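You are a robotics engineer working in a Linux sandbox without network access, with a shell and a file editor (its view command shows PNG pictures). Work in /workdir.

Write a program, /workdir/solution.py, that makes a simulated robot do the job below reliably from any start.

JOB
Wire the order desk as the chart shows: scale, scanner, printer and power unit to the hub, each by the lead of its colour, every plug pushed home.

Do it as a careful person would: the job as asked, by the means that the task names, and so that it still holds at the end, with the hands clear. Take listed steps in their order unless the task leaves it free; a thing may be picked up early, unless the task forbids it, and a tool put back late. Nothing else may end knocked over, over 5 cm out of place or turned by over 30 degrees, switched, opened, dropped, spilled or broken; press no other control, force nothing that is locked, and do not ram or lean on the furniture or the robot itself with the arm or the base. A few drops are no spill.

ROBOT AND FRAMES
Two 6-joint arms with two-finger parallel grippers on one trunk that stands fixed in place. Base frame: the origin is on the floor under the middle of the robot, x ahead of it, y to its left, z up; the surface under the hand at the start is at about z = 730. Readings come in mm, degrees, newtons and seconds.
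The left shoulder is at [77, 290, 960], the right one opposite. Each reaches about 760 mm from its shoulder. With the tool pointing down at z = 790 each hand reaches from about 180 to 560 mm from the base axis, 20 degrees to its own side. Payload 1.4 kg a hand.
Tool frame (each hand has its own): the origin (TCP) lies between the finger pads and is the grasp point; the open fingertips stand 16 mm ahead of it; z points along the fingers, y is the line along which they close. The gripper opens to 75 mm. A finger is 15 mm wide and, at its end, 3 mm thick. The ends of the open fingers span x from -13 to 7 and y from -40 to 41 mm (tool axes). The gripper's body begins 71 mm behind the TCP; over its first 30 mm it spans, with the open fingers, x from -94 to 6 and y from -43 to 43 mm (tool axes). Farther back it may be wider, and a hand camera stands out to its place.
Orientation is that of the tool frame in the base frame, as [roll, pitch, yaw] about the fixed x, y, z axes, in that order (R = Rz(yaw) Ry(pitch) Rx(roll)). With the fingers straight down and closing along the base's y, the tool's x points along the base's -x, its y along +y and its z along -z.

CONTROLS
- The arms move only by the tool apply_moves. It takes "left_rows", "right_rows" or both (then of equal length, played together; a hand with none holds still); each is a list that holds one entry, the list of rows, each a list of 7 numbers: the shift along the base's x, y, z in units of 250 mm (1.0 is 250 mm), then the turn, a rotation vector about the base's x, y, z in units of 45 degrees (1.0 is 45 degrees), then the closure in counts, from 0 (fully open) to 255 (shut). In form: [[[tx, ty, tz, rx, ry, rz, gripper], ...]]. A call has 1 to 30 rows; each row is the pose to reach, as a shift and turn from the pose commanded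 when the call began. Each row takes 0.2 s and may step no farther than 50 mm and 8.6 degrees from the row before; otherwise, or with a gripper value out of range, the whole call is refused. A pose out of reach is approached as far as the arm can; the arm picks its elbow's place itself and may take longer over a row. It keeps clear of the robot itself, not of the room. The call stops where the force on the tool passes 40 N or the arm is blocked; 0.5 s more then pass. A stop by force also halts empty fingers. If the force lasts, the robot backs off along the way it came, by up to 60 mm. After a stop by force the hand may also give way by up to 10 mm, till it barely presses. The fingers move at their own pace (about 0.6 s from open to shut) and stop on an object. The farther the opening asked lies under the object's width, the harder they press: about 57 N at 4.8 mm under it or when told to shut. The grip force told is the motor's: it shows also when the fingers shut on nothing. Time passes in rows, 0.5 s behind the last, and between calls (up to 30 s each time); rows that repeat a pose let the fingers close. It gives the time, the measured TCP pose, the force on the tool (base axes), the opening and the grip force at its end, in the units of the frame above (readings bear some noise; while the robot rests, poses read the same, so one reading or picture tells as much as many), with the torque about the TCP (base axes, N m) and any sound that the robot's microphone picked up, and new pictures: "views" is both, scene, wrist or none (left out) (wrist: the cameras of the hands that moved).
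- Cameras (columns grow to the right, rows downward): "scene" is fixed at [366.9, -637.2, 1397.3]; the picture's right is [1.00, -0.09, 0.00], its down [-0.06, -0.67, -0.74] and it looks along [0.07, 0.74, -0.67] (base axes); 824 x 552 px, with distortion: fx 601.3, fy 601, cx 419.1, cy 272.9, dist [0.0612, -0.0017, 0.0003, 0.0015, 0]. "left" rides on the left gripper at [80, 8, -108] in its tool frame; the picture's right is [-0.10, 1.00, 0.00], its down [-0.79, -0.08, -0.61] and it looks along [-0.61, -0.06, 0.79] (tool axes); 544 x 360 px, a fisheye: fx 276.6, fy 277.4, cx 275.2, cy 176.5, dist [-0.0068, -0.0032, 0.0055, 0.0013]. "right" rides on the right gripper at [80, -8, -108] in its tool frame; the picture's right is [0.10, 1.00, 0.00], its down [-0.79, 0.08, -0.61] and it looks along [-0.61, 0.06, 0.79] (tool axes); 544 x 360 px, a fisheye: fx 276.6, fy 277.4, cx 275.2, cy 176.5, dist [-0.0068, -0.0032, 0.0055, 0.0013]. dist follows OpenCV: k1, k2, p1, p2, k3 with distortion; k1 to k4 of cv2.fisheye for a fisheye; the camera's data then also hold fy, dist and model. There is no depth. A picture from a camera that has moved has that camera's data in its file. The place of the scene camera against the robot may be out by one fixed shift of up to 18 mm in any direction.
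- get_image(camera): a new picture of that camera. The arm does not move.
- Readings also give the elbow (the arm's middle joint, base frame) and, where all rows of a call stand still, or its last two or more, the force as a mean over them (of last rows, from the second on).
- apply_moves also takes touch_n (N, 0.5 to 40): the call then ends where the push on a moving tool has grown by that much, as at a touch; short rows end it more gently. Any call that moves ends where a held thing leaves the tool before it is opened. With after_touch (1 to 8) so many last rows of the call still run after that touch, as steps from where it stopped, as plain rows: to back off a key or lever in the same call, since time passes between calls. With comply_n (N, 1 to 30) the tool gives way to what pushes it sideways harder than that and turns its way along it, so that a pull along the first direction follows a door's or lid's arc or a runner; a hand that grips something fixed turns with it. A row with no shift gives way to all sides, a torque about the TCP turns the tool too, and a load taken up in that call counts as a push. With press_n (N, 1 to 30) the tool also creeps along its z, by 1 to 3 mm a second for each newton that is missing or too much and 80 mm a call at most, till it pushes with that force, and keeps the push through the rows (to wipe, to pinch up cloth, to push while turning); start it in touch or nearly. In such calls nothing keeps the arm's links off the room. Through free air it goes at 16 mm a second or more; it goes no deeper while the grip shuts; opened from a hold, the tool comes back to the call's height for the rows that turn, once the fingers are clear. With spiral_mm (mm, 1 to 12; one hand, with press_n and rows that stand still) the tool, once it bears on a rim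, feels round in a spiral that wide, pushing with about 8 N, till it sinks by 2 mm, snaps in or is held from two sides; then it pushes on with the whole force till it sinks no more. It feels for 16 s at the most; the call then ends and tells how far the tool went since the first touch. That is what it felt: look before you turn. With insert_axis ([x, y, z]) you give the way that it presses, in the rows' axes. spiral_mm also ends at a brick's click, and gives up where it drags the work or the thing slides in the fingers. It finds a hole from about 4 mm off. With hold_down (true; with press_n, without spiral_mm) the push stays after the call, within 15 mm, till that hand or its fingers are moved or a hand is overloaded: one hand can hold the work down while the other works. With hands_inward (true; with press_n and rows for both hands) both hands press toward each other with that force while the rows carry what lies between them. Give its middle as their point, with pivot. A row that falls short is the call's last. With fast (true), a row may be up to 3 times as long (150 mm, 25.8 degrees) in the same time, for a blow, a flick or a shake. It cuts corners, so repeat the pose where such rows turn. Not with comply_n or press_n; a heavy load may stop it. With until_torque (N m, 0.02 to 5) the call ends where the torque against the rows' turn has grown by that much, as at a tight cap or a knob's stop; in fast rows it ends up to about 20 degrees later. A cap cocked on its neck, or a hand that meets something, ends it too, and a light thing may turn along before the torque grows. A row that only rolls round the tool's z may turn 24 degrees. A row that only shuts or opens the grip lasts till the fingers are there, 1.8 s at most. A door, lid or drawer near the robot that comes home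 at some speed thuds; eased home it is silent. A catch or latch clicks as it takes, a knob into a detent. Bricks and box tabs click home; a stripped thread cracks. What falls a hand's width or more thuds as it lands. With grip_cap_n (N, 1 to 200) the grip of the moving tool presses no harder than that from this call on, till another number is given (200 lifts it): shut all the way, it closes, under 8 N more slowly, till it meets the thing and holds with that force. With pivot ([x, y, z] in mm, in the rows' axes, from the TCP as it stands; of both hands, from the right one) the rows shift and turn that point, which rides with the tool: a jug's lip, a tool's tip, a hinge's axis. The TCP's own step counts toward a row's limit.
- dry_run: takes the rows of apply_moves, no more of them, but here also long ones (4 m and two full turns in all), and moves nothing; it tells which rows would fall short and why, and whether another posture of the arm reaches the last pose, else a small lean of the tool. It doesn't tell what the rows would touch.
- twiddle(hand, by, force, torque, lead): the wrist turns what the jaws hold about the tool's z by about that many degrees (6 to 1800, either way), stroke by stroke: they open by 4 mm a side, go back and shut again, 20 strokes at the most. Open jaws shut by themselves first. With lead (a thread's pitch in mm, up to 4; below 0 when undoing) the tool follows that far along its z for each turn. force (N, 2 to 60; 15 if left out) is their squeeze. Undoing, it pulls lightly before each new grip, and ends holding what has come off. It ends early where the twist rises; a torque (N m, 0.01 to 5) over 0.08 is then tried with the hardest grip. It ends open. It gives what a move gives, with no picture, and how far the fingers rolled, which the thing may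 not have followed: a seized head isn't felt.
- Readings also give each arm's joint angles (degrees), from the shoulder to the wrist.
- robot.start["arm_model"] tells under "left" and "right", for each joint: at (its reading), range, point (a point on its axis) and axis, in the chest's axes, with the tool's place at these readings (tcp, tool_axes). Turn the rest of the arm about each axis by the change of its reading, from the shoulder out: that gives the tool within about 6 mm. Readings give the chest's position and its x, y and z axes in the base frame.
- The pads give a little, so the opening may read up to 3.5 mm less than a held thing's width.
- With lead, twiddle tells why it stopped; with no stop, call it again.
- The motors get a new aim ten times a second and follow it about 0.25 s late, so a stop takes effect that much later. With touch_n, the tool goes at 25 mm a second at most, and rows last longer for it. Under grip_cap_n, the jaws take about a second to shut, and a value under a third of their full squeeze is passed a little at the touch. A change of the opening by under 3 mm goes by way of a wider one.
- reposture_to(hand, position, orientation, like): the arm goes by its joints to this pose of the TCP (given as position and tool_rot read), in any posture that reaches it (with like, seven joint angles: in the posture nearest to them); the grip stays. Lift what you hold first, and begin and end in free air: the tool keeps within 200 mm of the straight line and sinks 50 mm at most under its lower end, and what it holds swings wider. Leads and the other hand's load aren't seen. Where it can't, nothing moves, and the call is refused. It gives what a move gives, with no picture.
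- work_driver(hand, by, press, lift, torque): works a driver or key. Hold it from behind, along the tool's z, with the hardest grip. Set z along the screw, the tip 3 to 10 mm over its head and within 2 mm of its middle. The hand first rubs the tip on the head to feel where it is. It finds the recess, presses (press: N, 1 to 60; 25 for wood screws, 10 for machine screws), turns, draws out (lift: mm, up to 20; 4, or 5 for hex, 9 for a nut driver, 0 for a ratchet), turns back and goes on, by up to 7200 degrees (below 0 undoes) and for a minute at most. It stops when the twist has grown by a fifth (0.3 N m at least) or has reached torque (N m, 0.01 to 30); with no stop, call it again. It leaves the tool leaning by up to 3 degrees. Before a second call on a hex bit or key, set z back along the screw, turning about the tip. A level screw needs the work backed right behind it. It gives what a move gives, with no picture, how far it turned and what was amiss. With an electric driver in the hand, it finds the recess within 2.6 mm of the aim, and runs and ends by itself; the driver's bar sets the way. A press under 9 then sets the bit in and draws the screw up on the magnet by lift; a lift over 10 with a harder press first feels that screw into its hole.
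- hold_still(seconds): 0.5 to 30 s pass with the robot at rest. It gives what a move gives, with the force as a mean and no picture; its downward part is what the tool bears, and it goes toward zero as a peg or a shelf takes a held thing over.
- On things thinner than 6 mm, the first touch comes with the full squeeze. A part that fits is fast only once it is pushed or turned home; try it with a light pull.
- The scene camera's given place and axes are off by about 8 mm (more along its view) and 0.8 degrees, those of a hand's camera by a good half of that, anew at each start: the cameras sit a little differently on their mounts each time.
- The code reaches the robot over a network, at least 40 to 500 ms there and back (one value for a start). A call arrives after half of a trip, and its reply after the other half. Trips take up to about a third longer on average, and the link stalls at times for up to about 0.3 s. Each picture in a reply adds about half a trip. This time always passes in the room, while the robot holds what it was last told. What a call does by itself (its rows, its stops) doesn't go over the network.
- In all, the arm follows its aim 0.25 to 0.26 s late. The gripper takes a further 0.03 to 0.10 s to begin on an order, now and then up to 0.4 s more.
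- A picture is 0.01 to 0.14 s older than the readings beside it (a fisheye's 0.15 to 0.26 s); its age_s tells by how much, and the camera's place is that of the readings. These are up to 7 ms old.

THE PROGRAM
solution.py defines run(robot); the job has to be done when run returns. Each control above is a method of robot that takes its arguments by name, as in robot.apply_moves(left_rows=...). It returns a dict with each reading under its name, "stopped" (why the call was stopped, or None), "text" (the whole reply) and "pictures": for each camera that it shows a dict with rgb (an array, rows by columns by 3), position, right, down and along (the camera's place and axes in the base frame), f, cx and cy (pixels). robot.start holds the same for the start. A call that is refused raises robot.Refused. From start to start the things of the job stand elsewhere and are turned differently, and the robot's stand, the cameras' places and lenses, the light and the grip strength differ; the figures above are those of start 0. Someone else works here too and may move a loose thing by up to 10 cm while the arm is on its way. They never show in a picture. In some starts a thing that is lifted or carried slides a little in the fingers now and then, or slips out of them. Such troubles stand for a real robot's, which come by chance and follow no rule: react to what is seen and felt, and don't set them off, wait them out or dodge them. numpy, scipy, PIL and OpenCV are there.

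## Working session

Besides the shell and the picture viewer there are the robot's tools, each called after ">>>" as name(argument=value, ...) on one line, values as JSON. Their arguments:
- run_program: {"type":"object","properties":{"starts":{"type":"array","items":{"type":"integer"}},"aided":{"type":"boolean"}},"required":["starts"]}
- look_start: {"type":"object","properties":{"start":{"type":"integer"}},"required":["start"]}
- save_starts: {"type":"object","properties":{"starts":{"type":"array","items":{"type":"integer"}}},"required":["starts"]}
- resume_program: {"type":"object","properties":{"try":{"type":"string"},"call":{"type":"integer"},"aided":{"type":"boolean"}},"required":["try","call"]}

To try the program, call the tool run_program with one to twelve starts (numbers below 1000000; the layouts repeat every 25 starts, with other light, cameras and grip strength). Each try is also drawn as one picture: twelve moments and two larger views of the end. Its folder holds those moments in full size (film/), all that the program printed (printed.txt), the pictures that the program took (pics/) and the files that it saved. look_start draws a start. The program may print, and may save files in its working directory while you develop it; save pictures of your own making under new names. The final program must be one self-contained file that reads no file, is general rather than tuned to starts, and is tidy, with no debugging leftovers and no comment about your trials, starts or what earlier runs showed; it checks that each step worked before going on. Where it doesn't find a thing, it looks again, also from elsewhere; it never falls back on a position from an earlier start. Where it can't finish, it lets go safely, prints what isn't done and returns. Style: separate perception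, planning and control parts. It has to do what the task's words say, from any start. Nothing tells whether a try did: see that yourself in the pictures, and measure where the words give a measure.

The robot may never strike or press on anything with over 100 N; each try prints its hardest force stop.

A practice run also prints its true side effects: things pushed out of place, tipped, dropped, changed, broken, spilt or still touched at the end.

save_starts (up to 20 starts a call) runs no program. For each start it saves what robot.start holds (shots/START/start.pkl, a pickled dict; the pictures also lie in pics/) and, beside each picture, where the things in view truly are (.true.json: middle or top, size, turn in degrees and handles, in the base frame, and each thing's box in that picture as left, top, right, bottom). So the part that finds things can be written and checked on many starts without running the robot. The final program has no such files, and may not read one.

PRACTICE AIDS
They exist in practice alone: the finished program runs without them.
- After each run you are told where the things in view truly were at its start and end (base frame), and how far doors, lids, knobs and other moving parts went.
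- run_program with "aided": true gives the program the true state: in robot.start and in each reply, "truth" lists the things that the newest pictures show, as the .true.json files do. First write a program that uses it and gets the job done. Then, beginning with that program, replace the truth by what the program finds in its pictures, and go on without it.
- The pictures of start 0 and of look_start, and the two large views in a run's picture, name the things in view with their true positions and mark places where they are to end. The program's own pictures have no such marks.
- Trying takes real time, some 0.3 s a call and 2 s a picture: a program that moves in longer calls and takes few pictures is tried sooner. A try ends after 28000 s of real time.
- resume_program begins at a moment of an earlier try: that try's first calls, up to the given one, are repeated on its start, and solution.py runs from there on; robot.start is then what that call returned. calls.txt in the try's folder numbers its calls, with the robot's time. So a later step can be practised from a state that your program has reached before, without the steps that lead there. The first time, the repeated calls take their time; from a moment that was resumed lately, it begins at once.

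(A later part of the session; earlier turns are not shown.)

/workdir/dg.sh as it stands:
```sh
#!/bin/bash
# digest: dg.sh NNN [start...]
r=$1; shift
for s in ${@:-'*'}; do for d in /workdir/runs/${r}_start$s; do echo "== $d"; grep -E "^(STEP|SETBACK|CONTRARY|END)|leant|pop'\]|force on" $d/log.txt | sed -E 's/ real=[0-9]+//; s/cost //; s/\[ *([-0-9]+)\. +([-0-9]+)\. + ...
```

>>> run_program(starts=[178,182,187,179,186,176,173,170,167,183,189,171])

```text
start 178: the program ran to its end; ended at 434 s after 272 calls; force stops 1, the hardest at 40 N; side effects: none; picture: runs/037_start178/film.png
truly, at the start (base frame, mm): red lead middle [408.0, 231.0, 734.0]; red plug middle [461.0, 312.0, 736.0], turned -54.0 degrees; red plug middle [501.0, 245.0, 735.0], turned -59.0 degrees; yellow lead middle [407.0, 350.0, 732.0]; yellow plug middle [457.0, 470.0, 734.0], turned -65.0 degrees; yellow plug middle [534.0, 312.0, 735.0], turned -64.0 degrees; blue lead middle [344.0, -190.0, 732.0]; blue plug middle [450.0, -271.0, 736.0], turned -87.0 degrees; blue plug middle [439.0, -96.0, 736.0], turned -87.0 degrees; white lead middle [390.0, -19.0, 733.0]; white plug middle [473.0, -63.0, 736.0], turned -95.0 degrees; white plug middle [480.0, 9.0, 736.0], turned -95.0 degrees
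truly, at the end (base frame, mm): red lead middle [435.0, 204.0, 758.0]; red plug middle [523.0, 241.0, 770.0], turned -89.0 degrees; red plug middle [521.0, 169.0, 770.0], turned -90.0 degrees; yellow lead middle [459.0, 234.0, 751.0]; yellow plug middle [576.0, 327.0, 771.0], turned -93.0 degrees; yellow plug middle [520.0, 123.0, 770.0], turned -90.0 degrees; blue lead middle [450.0, -18.0, 749.0]; blue plug middle [567.0, -117.0, 770.0], turned -105.0 degrees; blue plug middle [522.0, 77.0, 770.0], turned -90.0 degrees; white lead middle [435.0, -5.0, 759.0]; white plug middle [521.0, -41.0, 770.0], turned -91.0 degrees; white plug middle [521.0, 31.0, 770.0], turned -90.0 degrees; slip printer middle [654.0, -187.0, 794.0], turned -105.0 degrees; postal scale middle [686.0, 384.0, 768.0], turned -94.0 degrees
0 setbacks; All eight plugs are home.

start 182: the program ran to its end; ended at 410 s after 258 calls; force stops 0; side effects: none; picture: runs/037_start182/film.png
truly, at the start (base frame, mm): red lead middle [325.0, 70.0, 733.0]; red plug middle [406.0, 119.0, 736.0], turned -81.0 degrees; red plug middle [416.0, 48.0, 735.0], turned -81.0 degrees; yellow lead middle [214.0, 81.0, 732.0]; yellow plug middle [288.0, 189.0, 734.0], turned -77.0 degrees; yellow plug middle [330.0, 18.0, 735.0], turned -77.0 degrees; blue lead middle [305.0, -373.0, 732.0]; blue plug middle [424.0, -433.0, 736.0], turned -75.0 degrees; blue plug middle [380.0, -263.0, 736.0], turned -75.0 degrees; white lead middle [332.0, -44.0, 733.0]; white plug middle [414.0, -89.0, 736.0], turned -96.0 degrees; white plug middle [422.0, -18.0, 736.0], turned -96.0 degrees; slip printer middle [568.0, -311.0, 794.0], turned -92.0 degrees; postal scale middle [563.0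, 253.0, 768.0], turned -78.0 degrees
truly, at the end (base frame, mm): red lead middle [385.0, 55.0, 758.0]; red plug middle [473.0, 91.0, 770.0], turned -89.0 degrees; red plug middle [470.0, 19.0, 770.0], turned -91.0 degrees; yellow lead middle [379.0, 64.0, 748.0]; yellow plug middle [474.0, 169.0, 770.0], turned -78.0 degrees; yellow plug middle [470.0, -27.0, 769.0], turned -90.0 degrees; blue lead middle [374.0, -166.0, 748.0]; blue plug middle [468.0, -261.0, 770.0], turned -92.0 degrees; blue plug middle [472.0, -73.0, 770.0], turned -90.0 degrees; white lead middle [385.0, -155.0, 759.0]; white plug middle [471.0, -191.0, 770.0], turned -90.0 degrees; white plug middle [471.0, -119.0, 770.0], turned -90.0 degrees; postal scale middle [564.0, 253.0, 768.0], turned -78.0 degrees; slip printer middle [569.0, -310.0, 794.0], turned -93.0 degrees
0 setbacks; All eight plugs are home.

start 187: the program ran to its end; ended at 430 s after 285 calls; force stops 0; side effects: none; picture: runs/037_start187/film.png
truly, at the start (base frame, mm): red lead middle [387.0, 130.0, 733.0]; red plug middle [483.0, 121.0, 736.0], turned -117.0 degrees; red plug middle [447.0, 58.0, 735.0], turned -117.0 degrees; yellow lead middle [344.0, 296.0, 732.0]; yellow plug middle [449.0, 374.0, 734.0], turned -96.0 degrees; yellow plug middle [433.0, 199.0, 735.0], turned -96.0 degrees; blue lead middle [373.0, -111.0, 732.0]; blue plug middle [470.0, -202.0, 736.0], turned -92.0 degrees; blue plug middle [475.0, -26.0, 736.0], turned -92.0 degrees; white lead middle [412.0, -102.0, 733.0]; white plug middle [492.0, -151.0, 736.0], turned -99.0 degrees; white plug middle [503.0, -80.0, 736.0], turned -99.0 degrees; postal scale middle [637.0, 340.0, 768.0], turned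 -84.0 degrees
truly, at the end (base frame, mm): red lead middle [435.0, 155.0, 758.0]; red plug middle [523.0, 191.0, 770.0], turned -90.0 degrees; red plug middle [520.0, 119.0, 770.0], turned -90.0 degrees; yellow lead middle [438.0, 174.0, 751.0]; yellow plug middle [540.0, 273.0, 771.0], turned -87.0 degrees; yellow plug middle [521.0, 73.0, 770.0], turned -90.0 degrees; blue lead middle [430.0, -71.0, 748.0]; blue plug middle [529.0, -163.0, 770.0], turned -87.0 degrees; blue plug middle [522.0, 27.0, 770.0], turned -90.0 degrees; white lead middle [435.0, -54.0, 760.0]; white plug middle [521.0, -91.0, 770.0], turned -90.0 degrees; white plug middle [521.0, -19.0, 770.0], turned -90.0 degrees; slip printer middle [633.0, -203.0, 794.0], turned -88.0 degrees; postal scale middle [643.0, 342.0, 768.0], turned -87.0 degrees
0 setbacks; All eight plugs are home.

start 179: the program ran to its end; ended at 398 s after 278 calls; force stops 0; side effects: none; picture: runs/037_start179/film.png
truly, at the start (base frame, mm): red lead middle [337.0, 201.0, 733.0]; red plug middle [432.0, 208.0, 736.0], turned -108.0 degrees; red plug middle [408.0, 140.0, 735.0], turned -108.0 degrees; yellow lead middle [350.0, 362.0, 732.0]; yellow plug middle [442.0, 455.0, 734.0], turned -87.0 degrees; yellow plug middle [452.0, 279.0, 735.0], turned -87.0 degrees; blue lead middle [262.0, -57.0, 732.0]; blue plug middle [366.0, -140.0, 736.0], turned -87.0 degrees; blue plug middle [358.0, 36.0, 736.0], turned -87.0 degrees; white lead middle [401.0, -8.0, 733.0]; white plug middle [492.0, -30.0, 736.0], turned -82.0 degrees; white plug middle [482.0, 41.0, 736.0], turned -82.0 degrees; postal scale middle [622.0, 407.0, 768.0], turned -61.0 degrees; slip printer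 middle [657.0, -185.0, 794.0], turned -106.0 degrees
truly, at the end (base frame, mm): red lead middle [435.0, 204.0, 758.0]; red plug middle [523.0, 241.0, 770.0], turned -90.0 degrees; red plug middle [521.0, 169.0, 770.0], turned -90.0 degrees; yellow lead middle [448.0, 219.0, 749.0]; yellow plug middle [559.0, 325.0, 770.0], turned -70.0 degrees; yellow plug middle [521.0, 123.0, 770.0], turned -90.0 degrees; blue lead middle [451.0, -17.0, 748.0]; blue plug middle [571.0, -115.0, 770.0], turned -106.0 degrees; blue plug middle [523.0, 77.0, 770.0], turned -90.0 degrees; white lead middle [435.0, -5.0, 759.0]; white plug middle [521.0, -41.0, 770.0], turned -91.0 degrees; white plug middle [521.0, 31.0, 770.0], turned -90.0 degrees; slip printer middle [657.0, -185.0, 794.0], turned -106.0 degrees; postal scale middle [636.0, 422.0, 768.0], turned -70.0 degrees
0 setbacks; All eight plugs are home.

start 186: the program ran to its end; ended at 412 s after 277 calls; force stops 0; side effects: none; picture: runs/037_start186/film.png
truly, at the start (base frame, mm): red lead middle [284.0, 51.0, 733.0]; red plug middle [375.0, 78.0, 736.0], turned -96.0 degrees; red plug middle [366.0, 6.0, 735.0], turned -96.0 degrees; yellow lead middle [327.0, 300.0, 732.0]; yellow plug middle [418.0, 395.0, 734.0], turned -86.0 degrees; yellow plug middle [432.0, 219.0, 735.0], turned -86.0 degrees; blue lead middle [243.0, -229.0, 733.0]; blue plug middle [352.0, -307.0, 736.0], turned -84.0 degrees; blue plug middle [333.0, -131.0, 736.0], turned -84.0 degrees; white lead middle [343.0, -134.0, 733.0]; white plug middle [437.0, -133.0, 736.0], turned -67.0 degrees; white plug middle [409.0, -67.0, 736.0], turned -67.0 degrees; slip printer middle [554.0, -268.0, 794.0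], turned -101.0 degrees; postal scale middle [592.0, 306.0, 768.0], turned -74.0 degrees
truly, at the end (base frame, mm): red lead middle [385.0, 104.0, 756.0]; red plug middle [473.0, 141.0, 770.0], turned -90.0 degrees; red plug middle [470.0, 69.0, 769.0], turned -90.0 degrees; yellow lead middle [398.0, 120.0, 748.0]; yellow plug middle [509.0, 221.0, 770.0], turned -76.0 degrees; yellow plug middle [471.0, 23.0, 770.0], turned -90.0 degrees; blue lead middle [370.0, -105.0, 749.0]; blue plug middle [463.0, -204.0, 770.0], turned -101.0 degrees; blue plug middle [473.0, -23.0, 770.0], turned -90.0 degrees; white lead middle [385.0, -106.0, 757.0]; white plug middle [471.0, -141.0, 770.0], turned -90.0 degrees; white plug middle [471.0, -69.0, 770.0], turned -90.0 degrees; slip printer middle [555.0, -267.0, 794.0], turned -101.0 degrees; postal scale middle [597.0, 309.0, 768.0], turned -76.0 degrees
0 setbacks; All eight plugs are home.

start 176: the program ran to its end; ended at 497 s after 271 calls; force stops 0; side effects: none; picture: runs/037_start176/film.png
truly, at the start (base frame, mm): red lead middle [307.0, -57.0, 736.0]; red plug middle [405.0, -50.0, 736.0], turned -109.0 degrees; red plug middle [374.0, -120.0, 735.0], turned -107.0 degrees; yellow lead middle [244.0, 230.0, 732.0]; yellow plug middle [342.0, 317.0, 734.0], turned -91.0 degrees; yellow plug middle [341.0, 141.0, 735.0], turned -91.0 degrees; blue lead middle [266.0, -309.0, 732.0]; blue plug middle [378.0, -381.0, 736.0], turned -82.0 degrees; blue plug middle [352.0, -207.0, 736.0], turned -82.0 degrees; white lead middle [310.0, -58.0, 733.0]; white plug middle [407.0, -84.0, 736.0], turned -87.0 degrees; white plug middle [384.0, -12.0, 736.0], turned -83.0 degrees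; slip printer middle [563.0, -307.0, 794.0], turned -84.0 degrees; postal scale middle [576.0, 231.0, 768.0], turned -91.0 degrees
truly, at the end (base frame, mm): red lead middle [335.0, 55.0, 758.0]; red plug middle [423.0, 91.0, 770.0], turned -89.0 degrees; red plug middle [420.0, 19.0, 770.0], turned -91.0 degrees; yellow lead middle [354.0, 78.0, 750.0]; yellow plug middle [469.0, 168.0, 770.0], turned -90.0 degrees; yellow plug middle [420.0, -27.0, 770.0], turned -90.0 degrees; blue lead middle [347.0, -181.0, 749.0]; blue plug middle [457.0, -273.0, 770.0], turned -84.0 degrees; blue plug middle [422.0, -73.0, 770.0], turned -90.0 degrees; white lead middle [335.0, -155.0, 758.0]; white plug middle [421.0, -191.0, 770.0], turned -91.0 degrees; white plug middle [421.0, -119.0, 770.0], turned -90.0 degrees; slip printer middle [563.0, -307.0, 794.0], turned -84.0 degrees; postal scale middle [576.0, 231.0, 768.0], turned -91.0 degrees
0 setbacks; All eight plugs are home.

start 173: the program ran to its end; ended at 746 s after 419 calls; force stops 0; side effects: none; picture: runs/037_start173/film.png
truly, at the start (base frame, mm): red lead middle [311.0, 50.0, 734.0]; red plug middle [339.0, 142.0, 736.0], turned -42.0 degrees; red plug middle [411.0, 76.0, 735.0], turned -55.0 degrees; yellow lead middle [320.0, 302.0, 732.0]; yellow plug middle [414.0, 393.0, 734.0], turned -88.0 degrees; yellow plug middle [421.0, 217.0, 735.0], turned -88.0 degrees; blue lead middle [299.0, -178.0, 732.0]; blue plug middle [390.0, -275.0, 736.0], turned -96.0 degrees; blue plug middle [408.0, -100.0, 736.0], turned -96.0 degrees; white lead middle [313.0, 31.0, 734.0]; white plug middle [365.0, -42.0, 736.0], turned -119.0 degrees; white plug middle [409.0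, 15.0, 737.0], turned -118.0 degrees; slip printer middle [574.0, -227.0, 794.0], turned -109.0 degrees; postal scale middle [563.0, 340.0, 768.0], turned -85.0 degrees
truly, at the end (base frame, mm): red lead middle [385.0, 155.0, 758.0]; red plug middle [473.0, 191.0, 770.0], turned -90.0 degrees; red plug middle [470.0, 119.0, 770.0], turned -91.0 degrees; yellow lead middle [374.0, 167.0, 749.0]; yellow plug middle [463.0, 268.0, 770.0], turned -85.0 degrees; yellow plug middle [471.0, 73.0, 770.0], turned -90.0 degrees; blue lead middle [384.0, -55.0, 748.0]; blue plug middle [491.0, -153.0, 770.0], turned -109.0 degrees; blue plug middle [472.0, 27.0, 770.0], turned -90.0 degrees; white lead middle [385.0, -53.0, 759.0]; white plug middle [471.0, -91.0, 770.0], turned -91.0 degrees; white plug middle [471.0, -19.0, 770.0], turned -90.0 degrees; slip printer middle [574.0, -227.0, 794.0], turned -109.0 degrees; postal scale middle [563.0, 340.0, 768.0], turned -85.0 degrees
1 setbacks; All eight plugs are home.

start 170: the program ran to its end; ended at 458 s after 269 calls; force stops 0; side effects: none; picture: runs/037_start170/film.png
truly, at the start (base frame, mm): red lead middle [345.0, 21.0, 733.0]; red plug middle [440.0, 11.0, 736.0], turned -118.0 degrees; red plug middle [405.0, -51.0, 735.0], turned -117.0 degrees; yellow lead middle [366.0, 164.0, 732.0]; yellow plug middle [460.0, 256.0, 734.0], turned -88.0 degrees; yellow plug middle [468.0, 80.0, 735.0], turned -88.0 degrees; blue lead middle [333.0, -287.0, 734.0]; blue plug middle [389.0, -409.0, 736.0], turned -114.0 degrees; blue plug middle [460.0, -248.0, 736.0], turned -114.0 degrees; white lead middle [340.0, -201.0, 733.0]; white plug middle [433.0, -192.0, 737.0],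 turned -63.0 degrees; white plug middle [400.0, -128.0, 736.0], turned -61.0 degrees; postal scale middle [623.0, 192.0, 768.0], turned -81.0 degrees
truly, at the end (base frame, mm): red lead middle [435.0, 4.0, 759.0]; red plug middle [523.0, 41.0, 770.0], turned -90.0 degrees; red plug middle [520.0, -31.0, 770.0], turned -90.0 degrees; yellow lead middle [430.0, 13.0, 749.0]; yellow plug middle [528.0, 112.0, 769.0], turned -81.0 degrees; yellow plug middle [520.0, -77.0, 770.0], turned -90.0 degrees; blue lead middle [434.0, -224.0, 747.0]; blue plug middle [535.0, -318.0, 769.0], turned -88.0 degrees; blue plug middle [522.0, -123.0, 770.0], turned -90.0 degrees; white lead middle [435.0, -204.0, 759.0]; white plug middle [521.0, -241.0, 770.0], turned -90.0 degrees; white plug middle [521.0, -169.0, 770.0], turned -91.0 degrees; postal scale middle [623.0, 192.0, 768.0], turned -81.0 degrees; slip printer middle [640.0, -358.0, 794.0], turned -87.0 degrees
0 setbacks; All eight plugs are home.

start 167: the program ran to its end; ended at 886 s after 442 calls; force stops 0; side effects: none; picture: runs/037_start167/film.png
truly, at the start (base frame, mm): red lead middle [351.0, 108.0, 733.0]; red plug middle [437.0, 152.0, 736.0], turned -85.0 degrees; red plug middle [441.0, 80.0, 735.0], turned -85.0 degrees; yellow lead middle [322.0, 211.0, 733.0]; yellow plug middle [424.0, 293.0, 734.0], turned -93.0 degrees; yellow plug middle [415.0, 117.0, 735.0], turned -93.0 degrees; blue lead middle [225.0, -85.0, 733.0]; blue plug middle [318.0, -182.0, 736.0], turned -95.0 degrees; blue plug middle [333.0, -7.0, 736.0], turned -95.0 degrees; white lead middle [350.0, 3.0, 733.0]; white plug middle [439.0, -28.0, 736.0], turned -86.0 degrees; white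 plug middle [434.0, 44.0, 736.0], turned -86.0 degrees; slip printer middle [558.0, -205.0, 794.0], turned -93.0 degrees
truly, at the end (base frame, mm): red lead middle [391.0, 146.0, 760.0]; red plug middle [473.0, 191.0, 770.0], turned -90.0 degrees; red plug middle [470.0, 119.0, 770.0], turned -90.0 degrees; yellow lead middle [396.0, 169.0, 754.0]; yellow plug middle [510.0, 268.0, 770.0], turned -89.0 degrees; yellow plug middle [470.0, 73.0, 770.0], turned -90.0 degrees; blue lead middle [369.0, -60.0, 749.0]; blue plug middle [459.0, -156.0, 770.0], turned -93.0 degrees; blue plug middle [472.0, 27.0, 771.0], turned -90.0 degrees; white lead middle [385.0, -55.0, 758.0]; white plug middle [471.0, -91.0, 770.0], turned -90.0 degrees; white plug middle [471.0, -19.0, 770.0], turned -90.0 degrees; slip printer middle [558.0, -205.0, 794.0], turned -93.0 degrees; postal scale middle [615.0, 333.0, 768.0], turned -89.0 degrees
3 setbacks; All eight plugs are home.

start 183: the program ran to its end; ended at 648 s after 417 calls; force stops 1, the hardest at 40 N; side effects: none; picture: runs/037_start183/film.png
truly, at the start (base frame, mm): red lead middle [295.0, 66.0, 733.0]; red plug middle [354.0, 141.0, 736.0], turned -60.0 degrees; red plug middle [388.0, 77.0, 735.0], turned -60.0 degrees; yellow lead middle [313.0, 288.0, 732.0]; yellow plug middle [402.0, 384.0, 734.0], turned -85.0 degrees; yellow plug middle [419.0, 209.0, 735.0], turned -85.0 degrees; blue lead middle [277.0, -255.0, 732.0]; blue plug middle [407.0, -283.0, 736.0], turned -61.0 degrees; blue plug middle [322.0, -129.0, 736.0], turned -61.0 degrees; white lead middle [335.0, -66.0, 733.0]; white plug middle [426.0, -86.0, 736.0], turned -80.0 degrees; white plug middle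 [414.0, -16.0, 736.0], turned -80.0 degrees; postal scale middle [566.0, 339.0, 768.0], turned -88.0 degrees; slip printer middle [587.0, -212.0, 794.0], turned -88.0 degrees
truly, at the end (base frame, mm): red lead middle [385.0, 154.0, 757.0]; red plug middle [473.0, 191.0, 770.0], turned -90.0 degrees; red plug middle [470.0, 119.0, 770.0], turned -89.0 degrees; yellow lead middle [374.0, 171.0, 749.0]; yellow plug middle [462.0, 272.0, 770.0], turned -88.0 degrees; yellow plug middle [470.0, 73.0, 770.0], turned -90.0 degrees; blue lead middle [384.0, -75.0, 748.0]; blue plug middle [483.0, -172.0, 770.0], turned -88.0 degrees; blue plug middle [473.0, 27.0, 770.0], turned -90.0 degrees; white lead middle [385.0, -54.0, 758.0]; white plug middle [471.0, -91.0, 770.0], turned -90.0 degrees; white plug middle [471.0, -19.0, 770.0], turned -90.0 degrees; postal scale middle [566.0, 339.0, 768.0], turned -88.0 degrees; slip printer middle [587.0, -212.0, 794.0], turned -88.0 degrees
5 setbacks; All eight plugs are home.

start 189: the program ran to its end; ended at 710 s after 360 calls; force stops 0; side effects: none; picture: runs/037_start189/film.png
truly, at the start (base frame, mm): red lead middle [301.0, 50.0, 733.0]; red plug middle [392.0, 80.0, 736.0], turned -94.0 degrees; red plug middle [385.0, 8.0, 735.0], turned -94.0 degrees; yellow lead middle [283.0, 213.0, 732.0]; yellow plug middle [369.0, 312.0, 734.0], turned -83.0 degrees; yellow plug middle [390.0, 137.0, 735.0], turned -83.0 degrees; blue lead middle [305.0, -254.0, 732.0]; blue plug middle [374.0, -368.0, 736.0], turned -108.0 degrees; blue plug middle [428.0, -200.0, 736.0], turned -108.0 degrees; white lead middle [321.0, -110.0, 733.0]; white plug middle [415.0, -113.0, 736.0],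 turned -70.0 degrees; white plug middle [390.0, -46.0, 736.0], turned -70.0 degrees; slip printer middle [554.0, -330.0, 794.0], turned -99.0 degrees; postal scale middle [557.0, 223.0, 768.0], turned -91.0 degrees
truly, at the end (base frame, mm): red lead middle [385.0, 55.0, 758.0]; red plug middle [473.0, 91.0, 770.0], turned -90.0 degrees; red plug middle [471.0, 19.0, 770.0], turned -90.0 degrees; yellow lead middle [367.0, 65.0, 749.0]; yellow plug middle [450.0, 161.0, 770.0], turned -91.0 degrees; yellow plug middle [470.0, -27.0, 770.0], turned -90.0 degrees; blue lead middle [370.0, -165.0, 749.0]; blue plug middle [459.0, -271.0, 770.0], turned -99.0 degrees; blue plug middle [472.0, -73.0, 770.0], turned -90.0 degrees; white lead middle [385.0, -155.0, 757.0]; white plug middle [471.0, -191.0, 770.0], turned -90.0 degrees; white plug middle [471.0, -119.0, 770.0], turned -91.0 degrees; slip printer middle [554.0, -330.0, 794.0], turned -99.0 degrees; postal scale middle [557.0, 223.0, 768.0], turned -91.0 degrees
3 setbacks; All eight plugs are home.

start 171: the program ran to its end; ended at 532 s after 281 calls; force stops 0; side effects: none; picture: runs/037_start171/film.png
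truly, at the start (base frame, mm): red lead middle [321.0, 79.0, 733.0]; red plug middle [402.0, 131.0, 736.0], turned -79.0 degrees; red plug middle [413.0, 60.0, 735.0], turned -79.0 degrees; yellow lead middle [354.0, 257.0, 732.0]; yellow plug middle [433.0, 362.0, 734.0], turned -79.0 degrees; yellow plug middle [468.0, 190.0, 735.0], turned -79.0 degrees; blue lead middle [319.0, -220.0, 732.0]; blue plug middle [447.0, -256.0, 736.0], turned -64.0 degrees; blue plug middle [371.0, -98.0, 736.0], turned -64.0 degrees; white lead middle [382.0, -8.0, 733.0]; white plug middle [467.0, -48.0, 736.0], turned -93.0 degrees; white plug middle [470.0, 23.0, 736.0], turned -93.0 degrees; slip printer middle [626.0, -204.0, 794.0], turned -86.0 degrees; postal scale middle [646.0, 332.0, 768.0], turned -85.0 degrees
truly, at the end (base frame, mm): red lead middle [435.0, 155.0, 757.0]; red plug middle [523.0, 191.0, 770.0], turned -90.0 degrees; red plug middle [520.0, 118.0, 769.0], turned -90.0 degrees; yellow lead middle [442.0, 173.0, 749.0]; yellow plug middle [549.0, 267.0, 770.0], turned -87.0 degrees; yellow plug middle [520.0, 73.0, 770.0], turned -90.0 degrees; blue lead middle [427.0, -72.0, 749.0]; blue plug middle [520.0, -167.0, 770.0], turned -86.0 degrees; blue plug middle [522.0, 27.0, 770.0], turned -90.0 degrees; white lead middle [435.0, -54.0, 758.0]; white plug middle [521.0, -91.0, 770.0], turned -91.0 degrees; white plug middle [521.0, -19.0, 770.0], turned -90.0 degrees; slip printer middle [626.0, -204.0, 794.0], turned -86.0 degrees; postal scale middle [652.0, 335.0, 768.0], turned -88.0 degrees
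0 setbacks; All eight plugs are home.
```

```bash
cd /workdir && ./dg.sh 037 167 183 189 173; grep -h "force on" runs/037_start178/log.txt | cut -c1-220; grep -h "^GAPS\|CRASH" runs/037_*/log.txt
```

```text
== /workdir/runs/037_start167
#17 t=26 move y/hub left tilt 35 5.2 (416,115) yaw -4 SPOT (368,92) 
#38 t=88 move b/pri right tilt 20 4.1 (316,-182) yaw -5 SPOT (392,-166) 
#58 t=127 plug w/pow right tilt 42 0.0 (439,-29) yaw 3 sb1.0
#86 t=176 plug w/hub right tilt 42 0.2 (438,41) yaw 22 sb1.2
#117 t=248 plug r/sca left tilt 50 0.0 (435,150) yaw 4 sy0.9
   => the plug sits badly in the fingers
#138 t=286 plug r/hub left tilt 46 0.1 (413,85) yaw 14 sy0.5
#165 t=333 plug r/sca left tilt 50 1.1 (397,181) yaw 20 sy14.0
#196 t=400 plug b/hub left tilt 42 1.7 (371,-48) yaw -22 cw1.6
#226 t=463 plug b/pri right tilt 42 0.2 (378,-164) yaw -16 
#250 t=513 plug y/hub left tilt 42 8.4 (383,115) yaw -22 cr8.0 sr10.0
   => the plug does not go in
#306 t=631 plug y/hub left tilt 42 8.1 (376,85) yaw -6 cr7.4
   => the plug has slid in the fingers
#330 t=680 draw y/hub left tilt 5 6.5 (298,159) yaw -0 SPOT (308,249) 
#347 t=720 plug y/hub left tilt 42 2.6 (358,235) yaw -10 
#376 t=771 plug y/sca left tilt 42 0.3 (427,284) yaw 15 
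#415 t=835 press r/hub left tilt 46 0.0 (471,117) yaw -0 
END t=881 {'snap': 8, 'pop': 0} []
== /workdir/runs/037_start183
#12 t=16 move y/hub left tilt 35 4.6 (420,210) yaw 5 SPOT (428,254) 
#34 t=68 move b/hub right tilt 20 5.3 (320,-128) yaw 29 SPOT (406,-149) 
#53 t=102 plug r/hub left tilt 46 0.3 (388,79) yaw 29 
   => the plug has slid in the fingers
#81 t=145 plug r/hub left tilt 46 0.7 (418,118) yaw 6 
   => the plug has slid in the fingers
#108 t=187 plug r/hub left tilt 46 3.4 (416,116) yaw 3 
#136 t=230 plug r/sca left tilt 50 0.3 (412,197) yaw 21 
   => the plug sits badly in the fingers
#158 t=264 plug r/sca left tilt 50 0.9 (432,166) yaw 1 
   => the plug sits badly in the fingers
#180 t=298 plug r/sca left tilt 50 3.6 (419,172) yaw 9 
#208 t=341 plug w/hub right tilt 42 0.0 (414,-14) yaw 10 
#237 t=384 plug w/pow right tilt 42 0.0 (432,-88) yaw -7 
#266 t=427 plug y/hub left tilt 42 0.4 (412,255) yaw 8 
#301 t=481 plug y/sca left tilt 42 1.0 (402,364) yaw 55 
   => the plug has slid in the fingers
#328 t=519 plug y/sca left tilt 42 1.3 (407,274) yaw 13 
 #336 t=530 l 1 [400.9, 269.0, 745.5] F [0.4, 0.4, 0.7] gap 12.9 ['stopped in row 1 (left hand): the force on the tool p
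#353 t=554 plug b/hub left tilt 42 0.0 (392,-148) yaw 1 
#379 t=594 plug b/pri right tilt 42 0.7 (401,-246) yaw -47 
END t=644 {'snap': 8, 'pop': 0} []
== /workdir/runs/037_start189
#13 t=24 move b/hub right tilt 35 4.8 (426,-202) yaw -17 SPOT (427,-262) 
#36 t=88 plug w/pow right tilt 42 0.1 (416,-115) yaw 19 
   => the plug sits badly in the fingers
#60 t=137 plug w/pow right tilt 42 0.7 (397,-74) yaw 3 
#90 t=196 plug w/hub right tilt 42 0.7 (398,-47) yaw 47 
   => the plug sits badly in the fingers
#115 t=245 plug w/hub right tilt 42 0.7 (423,-137) yaw 7 
#147 t=308 plug r/sca left tilt 50 0.0 (393,78) yaw -4 
#175 t=362 plug r/hub left tilt 46 0.4 (398,-1) yaw -36 
#204 t=415 plug y/hub right tilt 42 0.0 (394,136) yaw 7 
#233 t=470 plug y/sca left tilt 42 1.5 (373,267) yaw 64 
   => the plug sits badly in the fingers
#255 t=511 plug y/sca left tilt 42 0.8 (398,162) yaw 15 
#296 t=595 plug b/hub right tilt 42 0.4 (413,-264) yaw -15 
#320 t=638 plug b/pri right tilt 42 1.3 (375,-355) yaw -55 
END t=705 {'snap': 8, 'pop': 0} []
== /workdir/runs/037_start173
#24 t=38 move w/hub left tilt 35 5.7 (410,16) yaw -29 SPOT (368,81) sr0.7
#51 t=108 move b/hub left tilt 35 4.7 (408,-99) yaw -4 SPOT (409,-159) 
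#79 t=179 move y/hub left tilt 35 4.6 (421,218) yaw 2 SPOT (426,253) 
#101 t=237 plug w/hub right tilt 42 0.0 (360,82) yaw -6 
#130 t=280 unplug w/hub right tilt 42 9.0 (471,-19) yaw 0 SPOT (369,61) 
 #140 t=319 r 4 [406.9, -5.4, 773.1] F [0.3, 0.4, -0.3] gap 10.5 ['heard: pop']
#159 t=349 plug r/sca left tilt 50 11.5 (311,114) yaw 44 cr9.4
#186 t=408 plug r/hub left tilt 46 1.1 (363,34) yaw -59 
#216 t=456 plug w/hub right tilt 42 2.8 (365,79) yaw 16 
#245 t=498 plug w/pow right tilt 42 0.5 (384,-102) yaw -40 
   => the plug has slid in the fingers
#267 t=528 plug w/pow right tilt 42 0.7 (437,-101) yaw -12 
#297 t=570 plug y/hub left tilt 42 0.5 (412,254) yaw 7 
#330 t=618 plug y/sca left tilt 42 1.0 (410,365) yaw 55 
#356 t=657 plug b/hub left tilt 42 0.0 (397,-159) yaw -8 
#381 t=696 plug b/pri right tilt 42 0.8 (392,-253) yaw -50 
END t=742 {'snap': 9, 'pop': 1} []
    #17 t=29 l 10 [567.9, 434.4, 780.0] F [0.2, -0.6, -0.8] gap 0.0 ['stopped in row 7 (left hand): the force on the tool passed its limit at 40 N (the readings are from after the stop); the commanded pose is now the mea
GAPS w/pow -0.0 b/pri -0.5 y/sca -0.2 w/hub 0.5 y/hub -0.0 r/sca 0.3 r/hub 0.3 b/hub -0.5
GAPS w/hub -0.0 r/hub -0.4 b/pri 0.7 y/sca 0.6 b/hub 0.0 w/pow 0.1 y/hub -0.6 r/sca -0.3
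GAPS w/hub 0.4 w/pow 0.1 y/hub 0.1 y/sca -0.3 b/pri -0.5 r/sca -0.3 b/hub -0.4 r/hub 1.0
GAPS y/hub -0.2 r/sca -0.5 b/pri 0.2 b/hub -0.1 r/hub 0.1 y/sca -0.3 w/hub 0.3 w/pow -0.5
GAPS b/hub -0.2 r/hub -0.2 w/hub 0.1 y/hub -0.5 w/pow 0.1 r/sca -0.4 y/sca -0.4 b/pri -0.7
GAPS r/sca 0.0 w/pow 0.2 r/hub 0.1 w/hub 0.8 y/hub 0.1 b/pri -1.1 b/hub 0.6 y/sca -0.7
GAPS b/hub 0.2 r/hub 0.2 r/sca -0.1 y/sca -0.1 w/hub 0.5 w/pow -0.3 y/hub -0.2 b/pri -0.6
GAPS y/sca 0.2 w/hub 0.4 y/hub 0.8 w/pow -0.1 b/hub 0.5 r/hub -0.4 b/pri -0.1 r/sca 0.0
GAPS y/sca -0.3 r/sca -0.2 b/pri -0.4 r/hub 0.6 w/pow 0.2 y/hub -0.4 w/hub 0.1 b/hub -0.5
GAPS b/pri -0.4 b/hub 0.1 r/sca 0.3 r/hub 1.0 w/pow -0.2 y/sca 0.2 w/hub 0.9 y/hub -0.5
GAPS b/hub -0.0 b/pri -1.0 y/hub 0.1 w/hub 0.1 w/pow -0.0 r/sca -0.5 r/hub 0.3 y/sca -0.9
GAPS w/pow 0.2 r/sca -0.3 y/hub -0.5 b/pri -0.5 w/hub 0.2 b/hub -0.3 r/hub 0.4 y/sca 0.1
```

View /workdir/runs/037_start167/film.png

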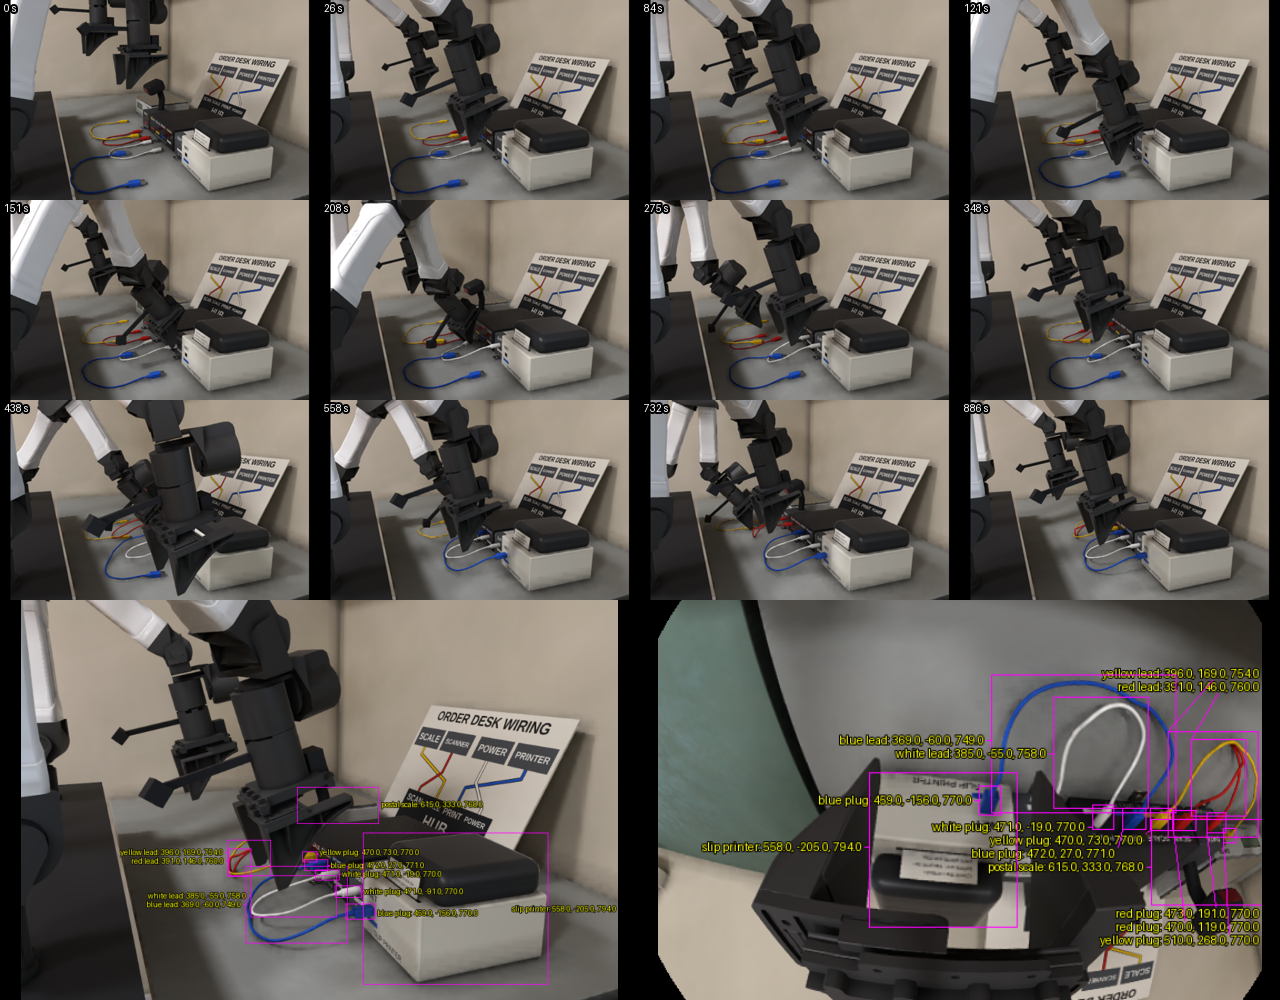

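```bash
cd /workdir && grep -n -A14 "STEP shove" runs/037_start178/log.txt | cut -c1-330 | head -40; sed -n '/STEP #328/,/STEP #353/p' runs/037_start183/log.txt | cut -c1-330 | head -24
```

```text
22:STEP shove
23-    #14 t=25 l 9 [544.8, 425.4, 785.6] F [0.0, -0.7, 1.1] gap 0.0 
24-   look #15 l {'scanner': 6, 'scale': 27} [-1.04 -2.06 -1.56 -2.51 -1.16  7.66]
25-    #16 t=27 l 6 [566.4, 430.7, 782.3] F [-2.2, -0.2, -0.4] gap 0.0 
26-    #17 t=29 l 10 [567.9, 434.4, 780.0] F [0.2, -0.6, -0.8] gap 0.0 ['stopped in row 7 (left hand): the force on the tool passed its limit at 40 N (the readings are from after the stop); the commanded pose is now the measured one']
27-    #18 t=31 l 4 [550.4, 422.7, 788.6] F [1.8, 0.9, -1.1] gap 0.0 
28-CHECKPOINT 18
29-  station l 110 150 18 0
30-    #19 t=33 l 10 [389.5, 211.0, 864.9] F [-1.7, 1.5, -0.9] gap 74.9 
31-   look #20 l {'hub': 23, 'scanner': 12, 'power': 9, 'printer': 8} [-2.52 -1.09 -0.38 -0.09 -1.03  2.86]
32-  station l 300 150 18 0
33-    #21 t=36 l 7 [387.4, 399.0, 870.0] F [-2.4, -1.0, -0.7] gap 74.9 
34-   look #22 l {'hub': 28, 'scanner': 11, 'scale': 30} [-2.07 -2.52 -0.13  1.   -0.21  4.36]
35-PLUGS r/sca(462,310|35|0.92) r/hub(505,242|29|0.90) w/hub(481,6|-6|0.87) w/pow(475,-64|-5|0.89) y/sca(461,470|25|0.92) y/hub(537,310|24|0.89) b/hub(439,-96|3|0.92) b/pri(448,-274|0|0.76) missing []
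36- dips [('r', 'y', 88, 0.0)] gaps 
--
38:STEP shove
39-    #23 t=41 l 9 [548.8, 427.2, 784.8] F [0.6, -0.3, 0.0] gap 0.0 
40-   look #24 l {'scanner': 6, 'scale': 26} [-1.11 -2.03 -1.83 -2.39 -1.55  7.52]
41-    #25 t=44 l 6 [568.5, 433.5, 782.6] F [-1.1, -0.5, 0.5] gap 0.0 
42-    #26 t=46 l 10 [587.6, 454.9, 789.8] F [-10.6, -3.7, -0.6] gap 0.0 
43-    #27 t=48 l 4 [584.5, 441.5, 782.0] F [-0.5, 0.3, 1.7] gap 0.0 
44-    #28 t=50 l 6 [548.7, 424.8, 780.9] F [2.3, 0.0, -0.2] gap 0.0 
45-CHECKPOINT 28
46-  station l 110 150 18 0
47-    #29 t=52 l 10 [391.5, 215.2, 858.8] F [-1.1, 0.4, 0.5] gap 74.9 
48-   look #30 l {'hub': 22, 'scanner': 12, 'power': 9, 'printer': 9} [-2.54 -1.18 -0.51  0.11 -1.16  2.82]
49-  station l 300 150 18 0
50-    #31 t=55 l 7 [390.9, 402.9, 868.5] F [-0.9, 0.1, -1.0] gap 74.9 
51-   look #32 l {'hub': 24, 'scanner': 12, 'scale': 24} [-2.04 -2.45 -0.36  1.85 -0.95  4.24]
52-PLUGS r/sca(462,310|35|0.92) r/hub(504,242|29|0.93) w/hub(481,6|-6|0.87) w/pow(475,-64|-5|0.89) y/sca(462,469|25|0.93) y/hub(537,309|22|0.86) b/hub(439,-96|3|0.92) b/pri(448,-274|0|0.76) missing []
STEP #328 t=519 real=1070 plug y/sca left tilt 42  cost 1.3 [407. 274. 734.] yaw 13   
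    #329 t=523 l 6 [393.4, 267.2, 778.6] F [0.0, 1.1, 1.9] gap 25.6 
   look #330 l {'hub': 17, 'scanner': 10, 'scale': 16} [ 0.71  0.07 -1.58 -2.17  2.52  2.63]
  sight (0.92, array([ 0.1 , -0.39,  0.07]), 'yaw 13.3 pitch -0.2 roll 1.1')
    #331 t=524 l 2 [396.0, 268.4, 758.1] F [1.0, -0.1, 1.7] gap 25.6 
    #332 t=526 l 2 [400.6, 268.2, 750.7] F [-0.9, 0.1, 1.1] gap 25.6 
   look #333 l {'hub': 22, 'scanner': 10, 'scale': 10} [ 0.79  0.11 -1.7  -2.37  1.03  2.59]
  closer (0.96, array([0.19, 0.09, 0.  ]))
    #334 t=528 l 4 [399.5, 270.2, 744.8] F [-4.9, 0.6, 6.8] gap 25.5 
    #335 t=529 l 2 [399.6, 270.3, 744.8] F [-5.1, -0.3, 7.5] gap 25.5 
  down [-0.73  0.17  1.48] pitch -0.2
    #336 t=530 l 1 [400.9, 269.0, 745.5] F [0.4, 0.4, 0.7] gap 12.9 ['stopped in row 1 (left hand): the force on the tool passed its limit at 40 N (the readings are from after the stop); the commanded pose is now the measured one']
   look #337 l {'hub': 25, 'scanner': 11, 'scale': 9} [ 0.79 -0.06 -1.75 -2.03  1.27  2.21]
  taken gap 12.9 share 0.94 vs plan [-0.4 -0.8 -1. ] [ 0.2 -0.4 -0.9] vs guess [ 0.3 -0.8  0.9] [ 0.2 -0.7 -0.9]
    #338 t=531 l 3 [395.7, 268.9, 766.4] F [0.2, -0.1, -1.6] gap 12.7 
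    #339 t=533 l 6 [407.4, 271.6, 800.1] F [-0.5, -0.4, -0.7] gap 12.7 
   look #340 l {'hub': 23, 'scanner': 11, 'scale': 19} [ 0.93 -0.   -1.72 -2.37  1.43  2.54]
  load gap 12.7 tight 0.85 [-0.  -0.1 -0.3] [ 0.4  2.  -0.2] moved 0.6 loose 0.68 [-2.6 -0.1 -4.7] [ 0.2  2.2 -0.5]
    #341 t=535 l 5 [439.8, 271.7, 779.1] F [-0.9, 0.7, -0.3] gap 12.7 
   look #342 l {'hub': 19, 'scanner': 11, 'scale': 14} [ 0.93 -0.11 -1.66 -2.56  1.25  2.43]
  load gap 12.7 tight 0.83 [-0.  -0.2  0.1] [ 0.1 -1.2 -0.1] moved 0.4 loose 0.83 [-2.4 -0.1  0.8] [ 0.  -0.8 -0.2]
  before [-10.35  -1.22   0.36] room 7.5
    #343 t=538 l 8 [452.0, 274.5, 779.6] F [-1.5, 0.3, 0.3] gap 12.7 
  touch [0. 0.] [ 1.26  1.23 -0.76] promise 0.50
```

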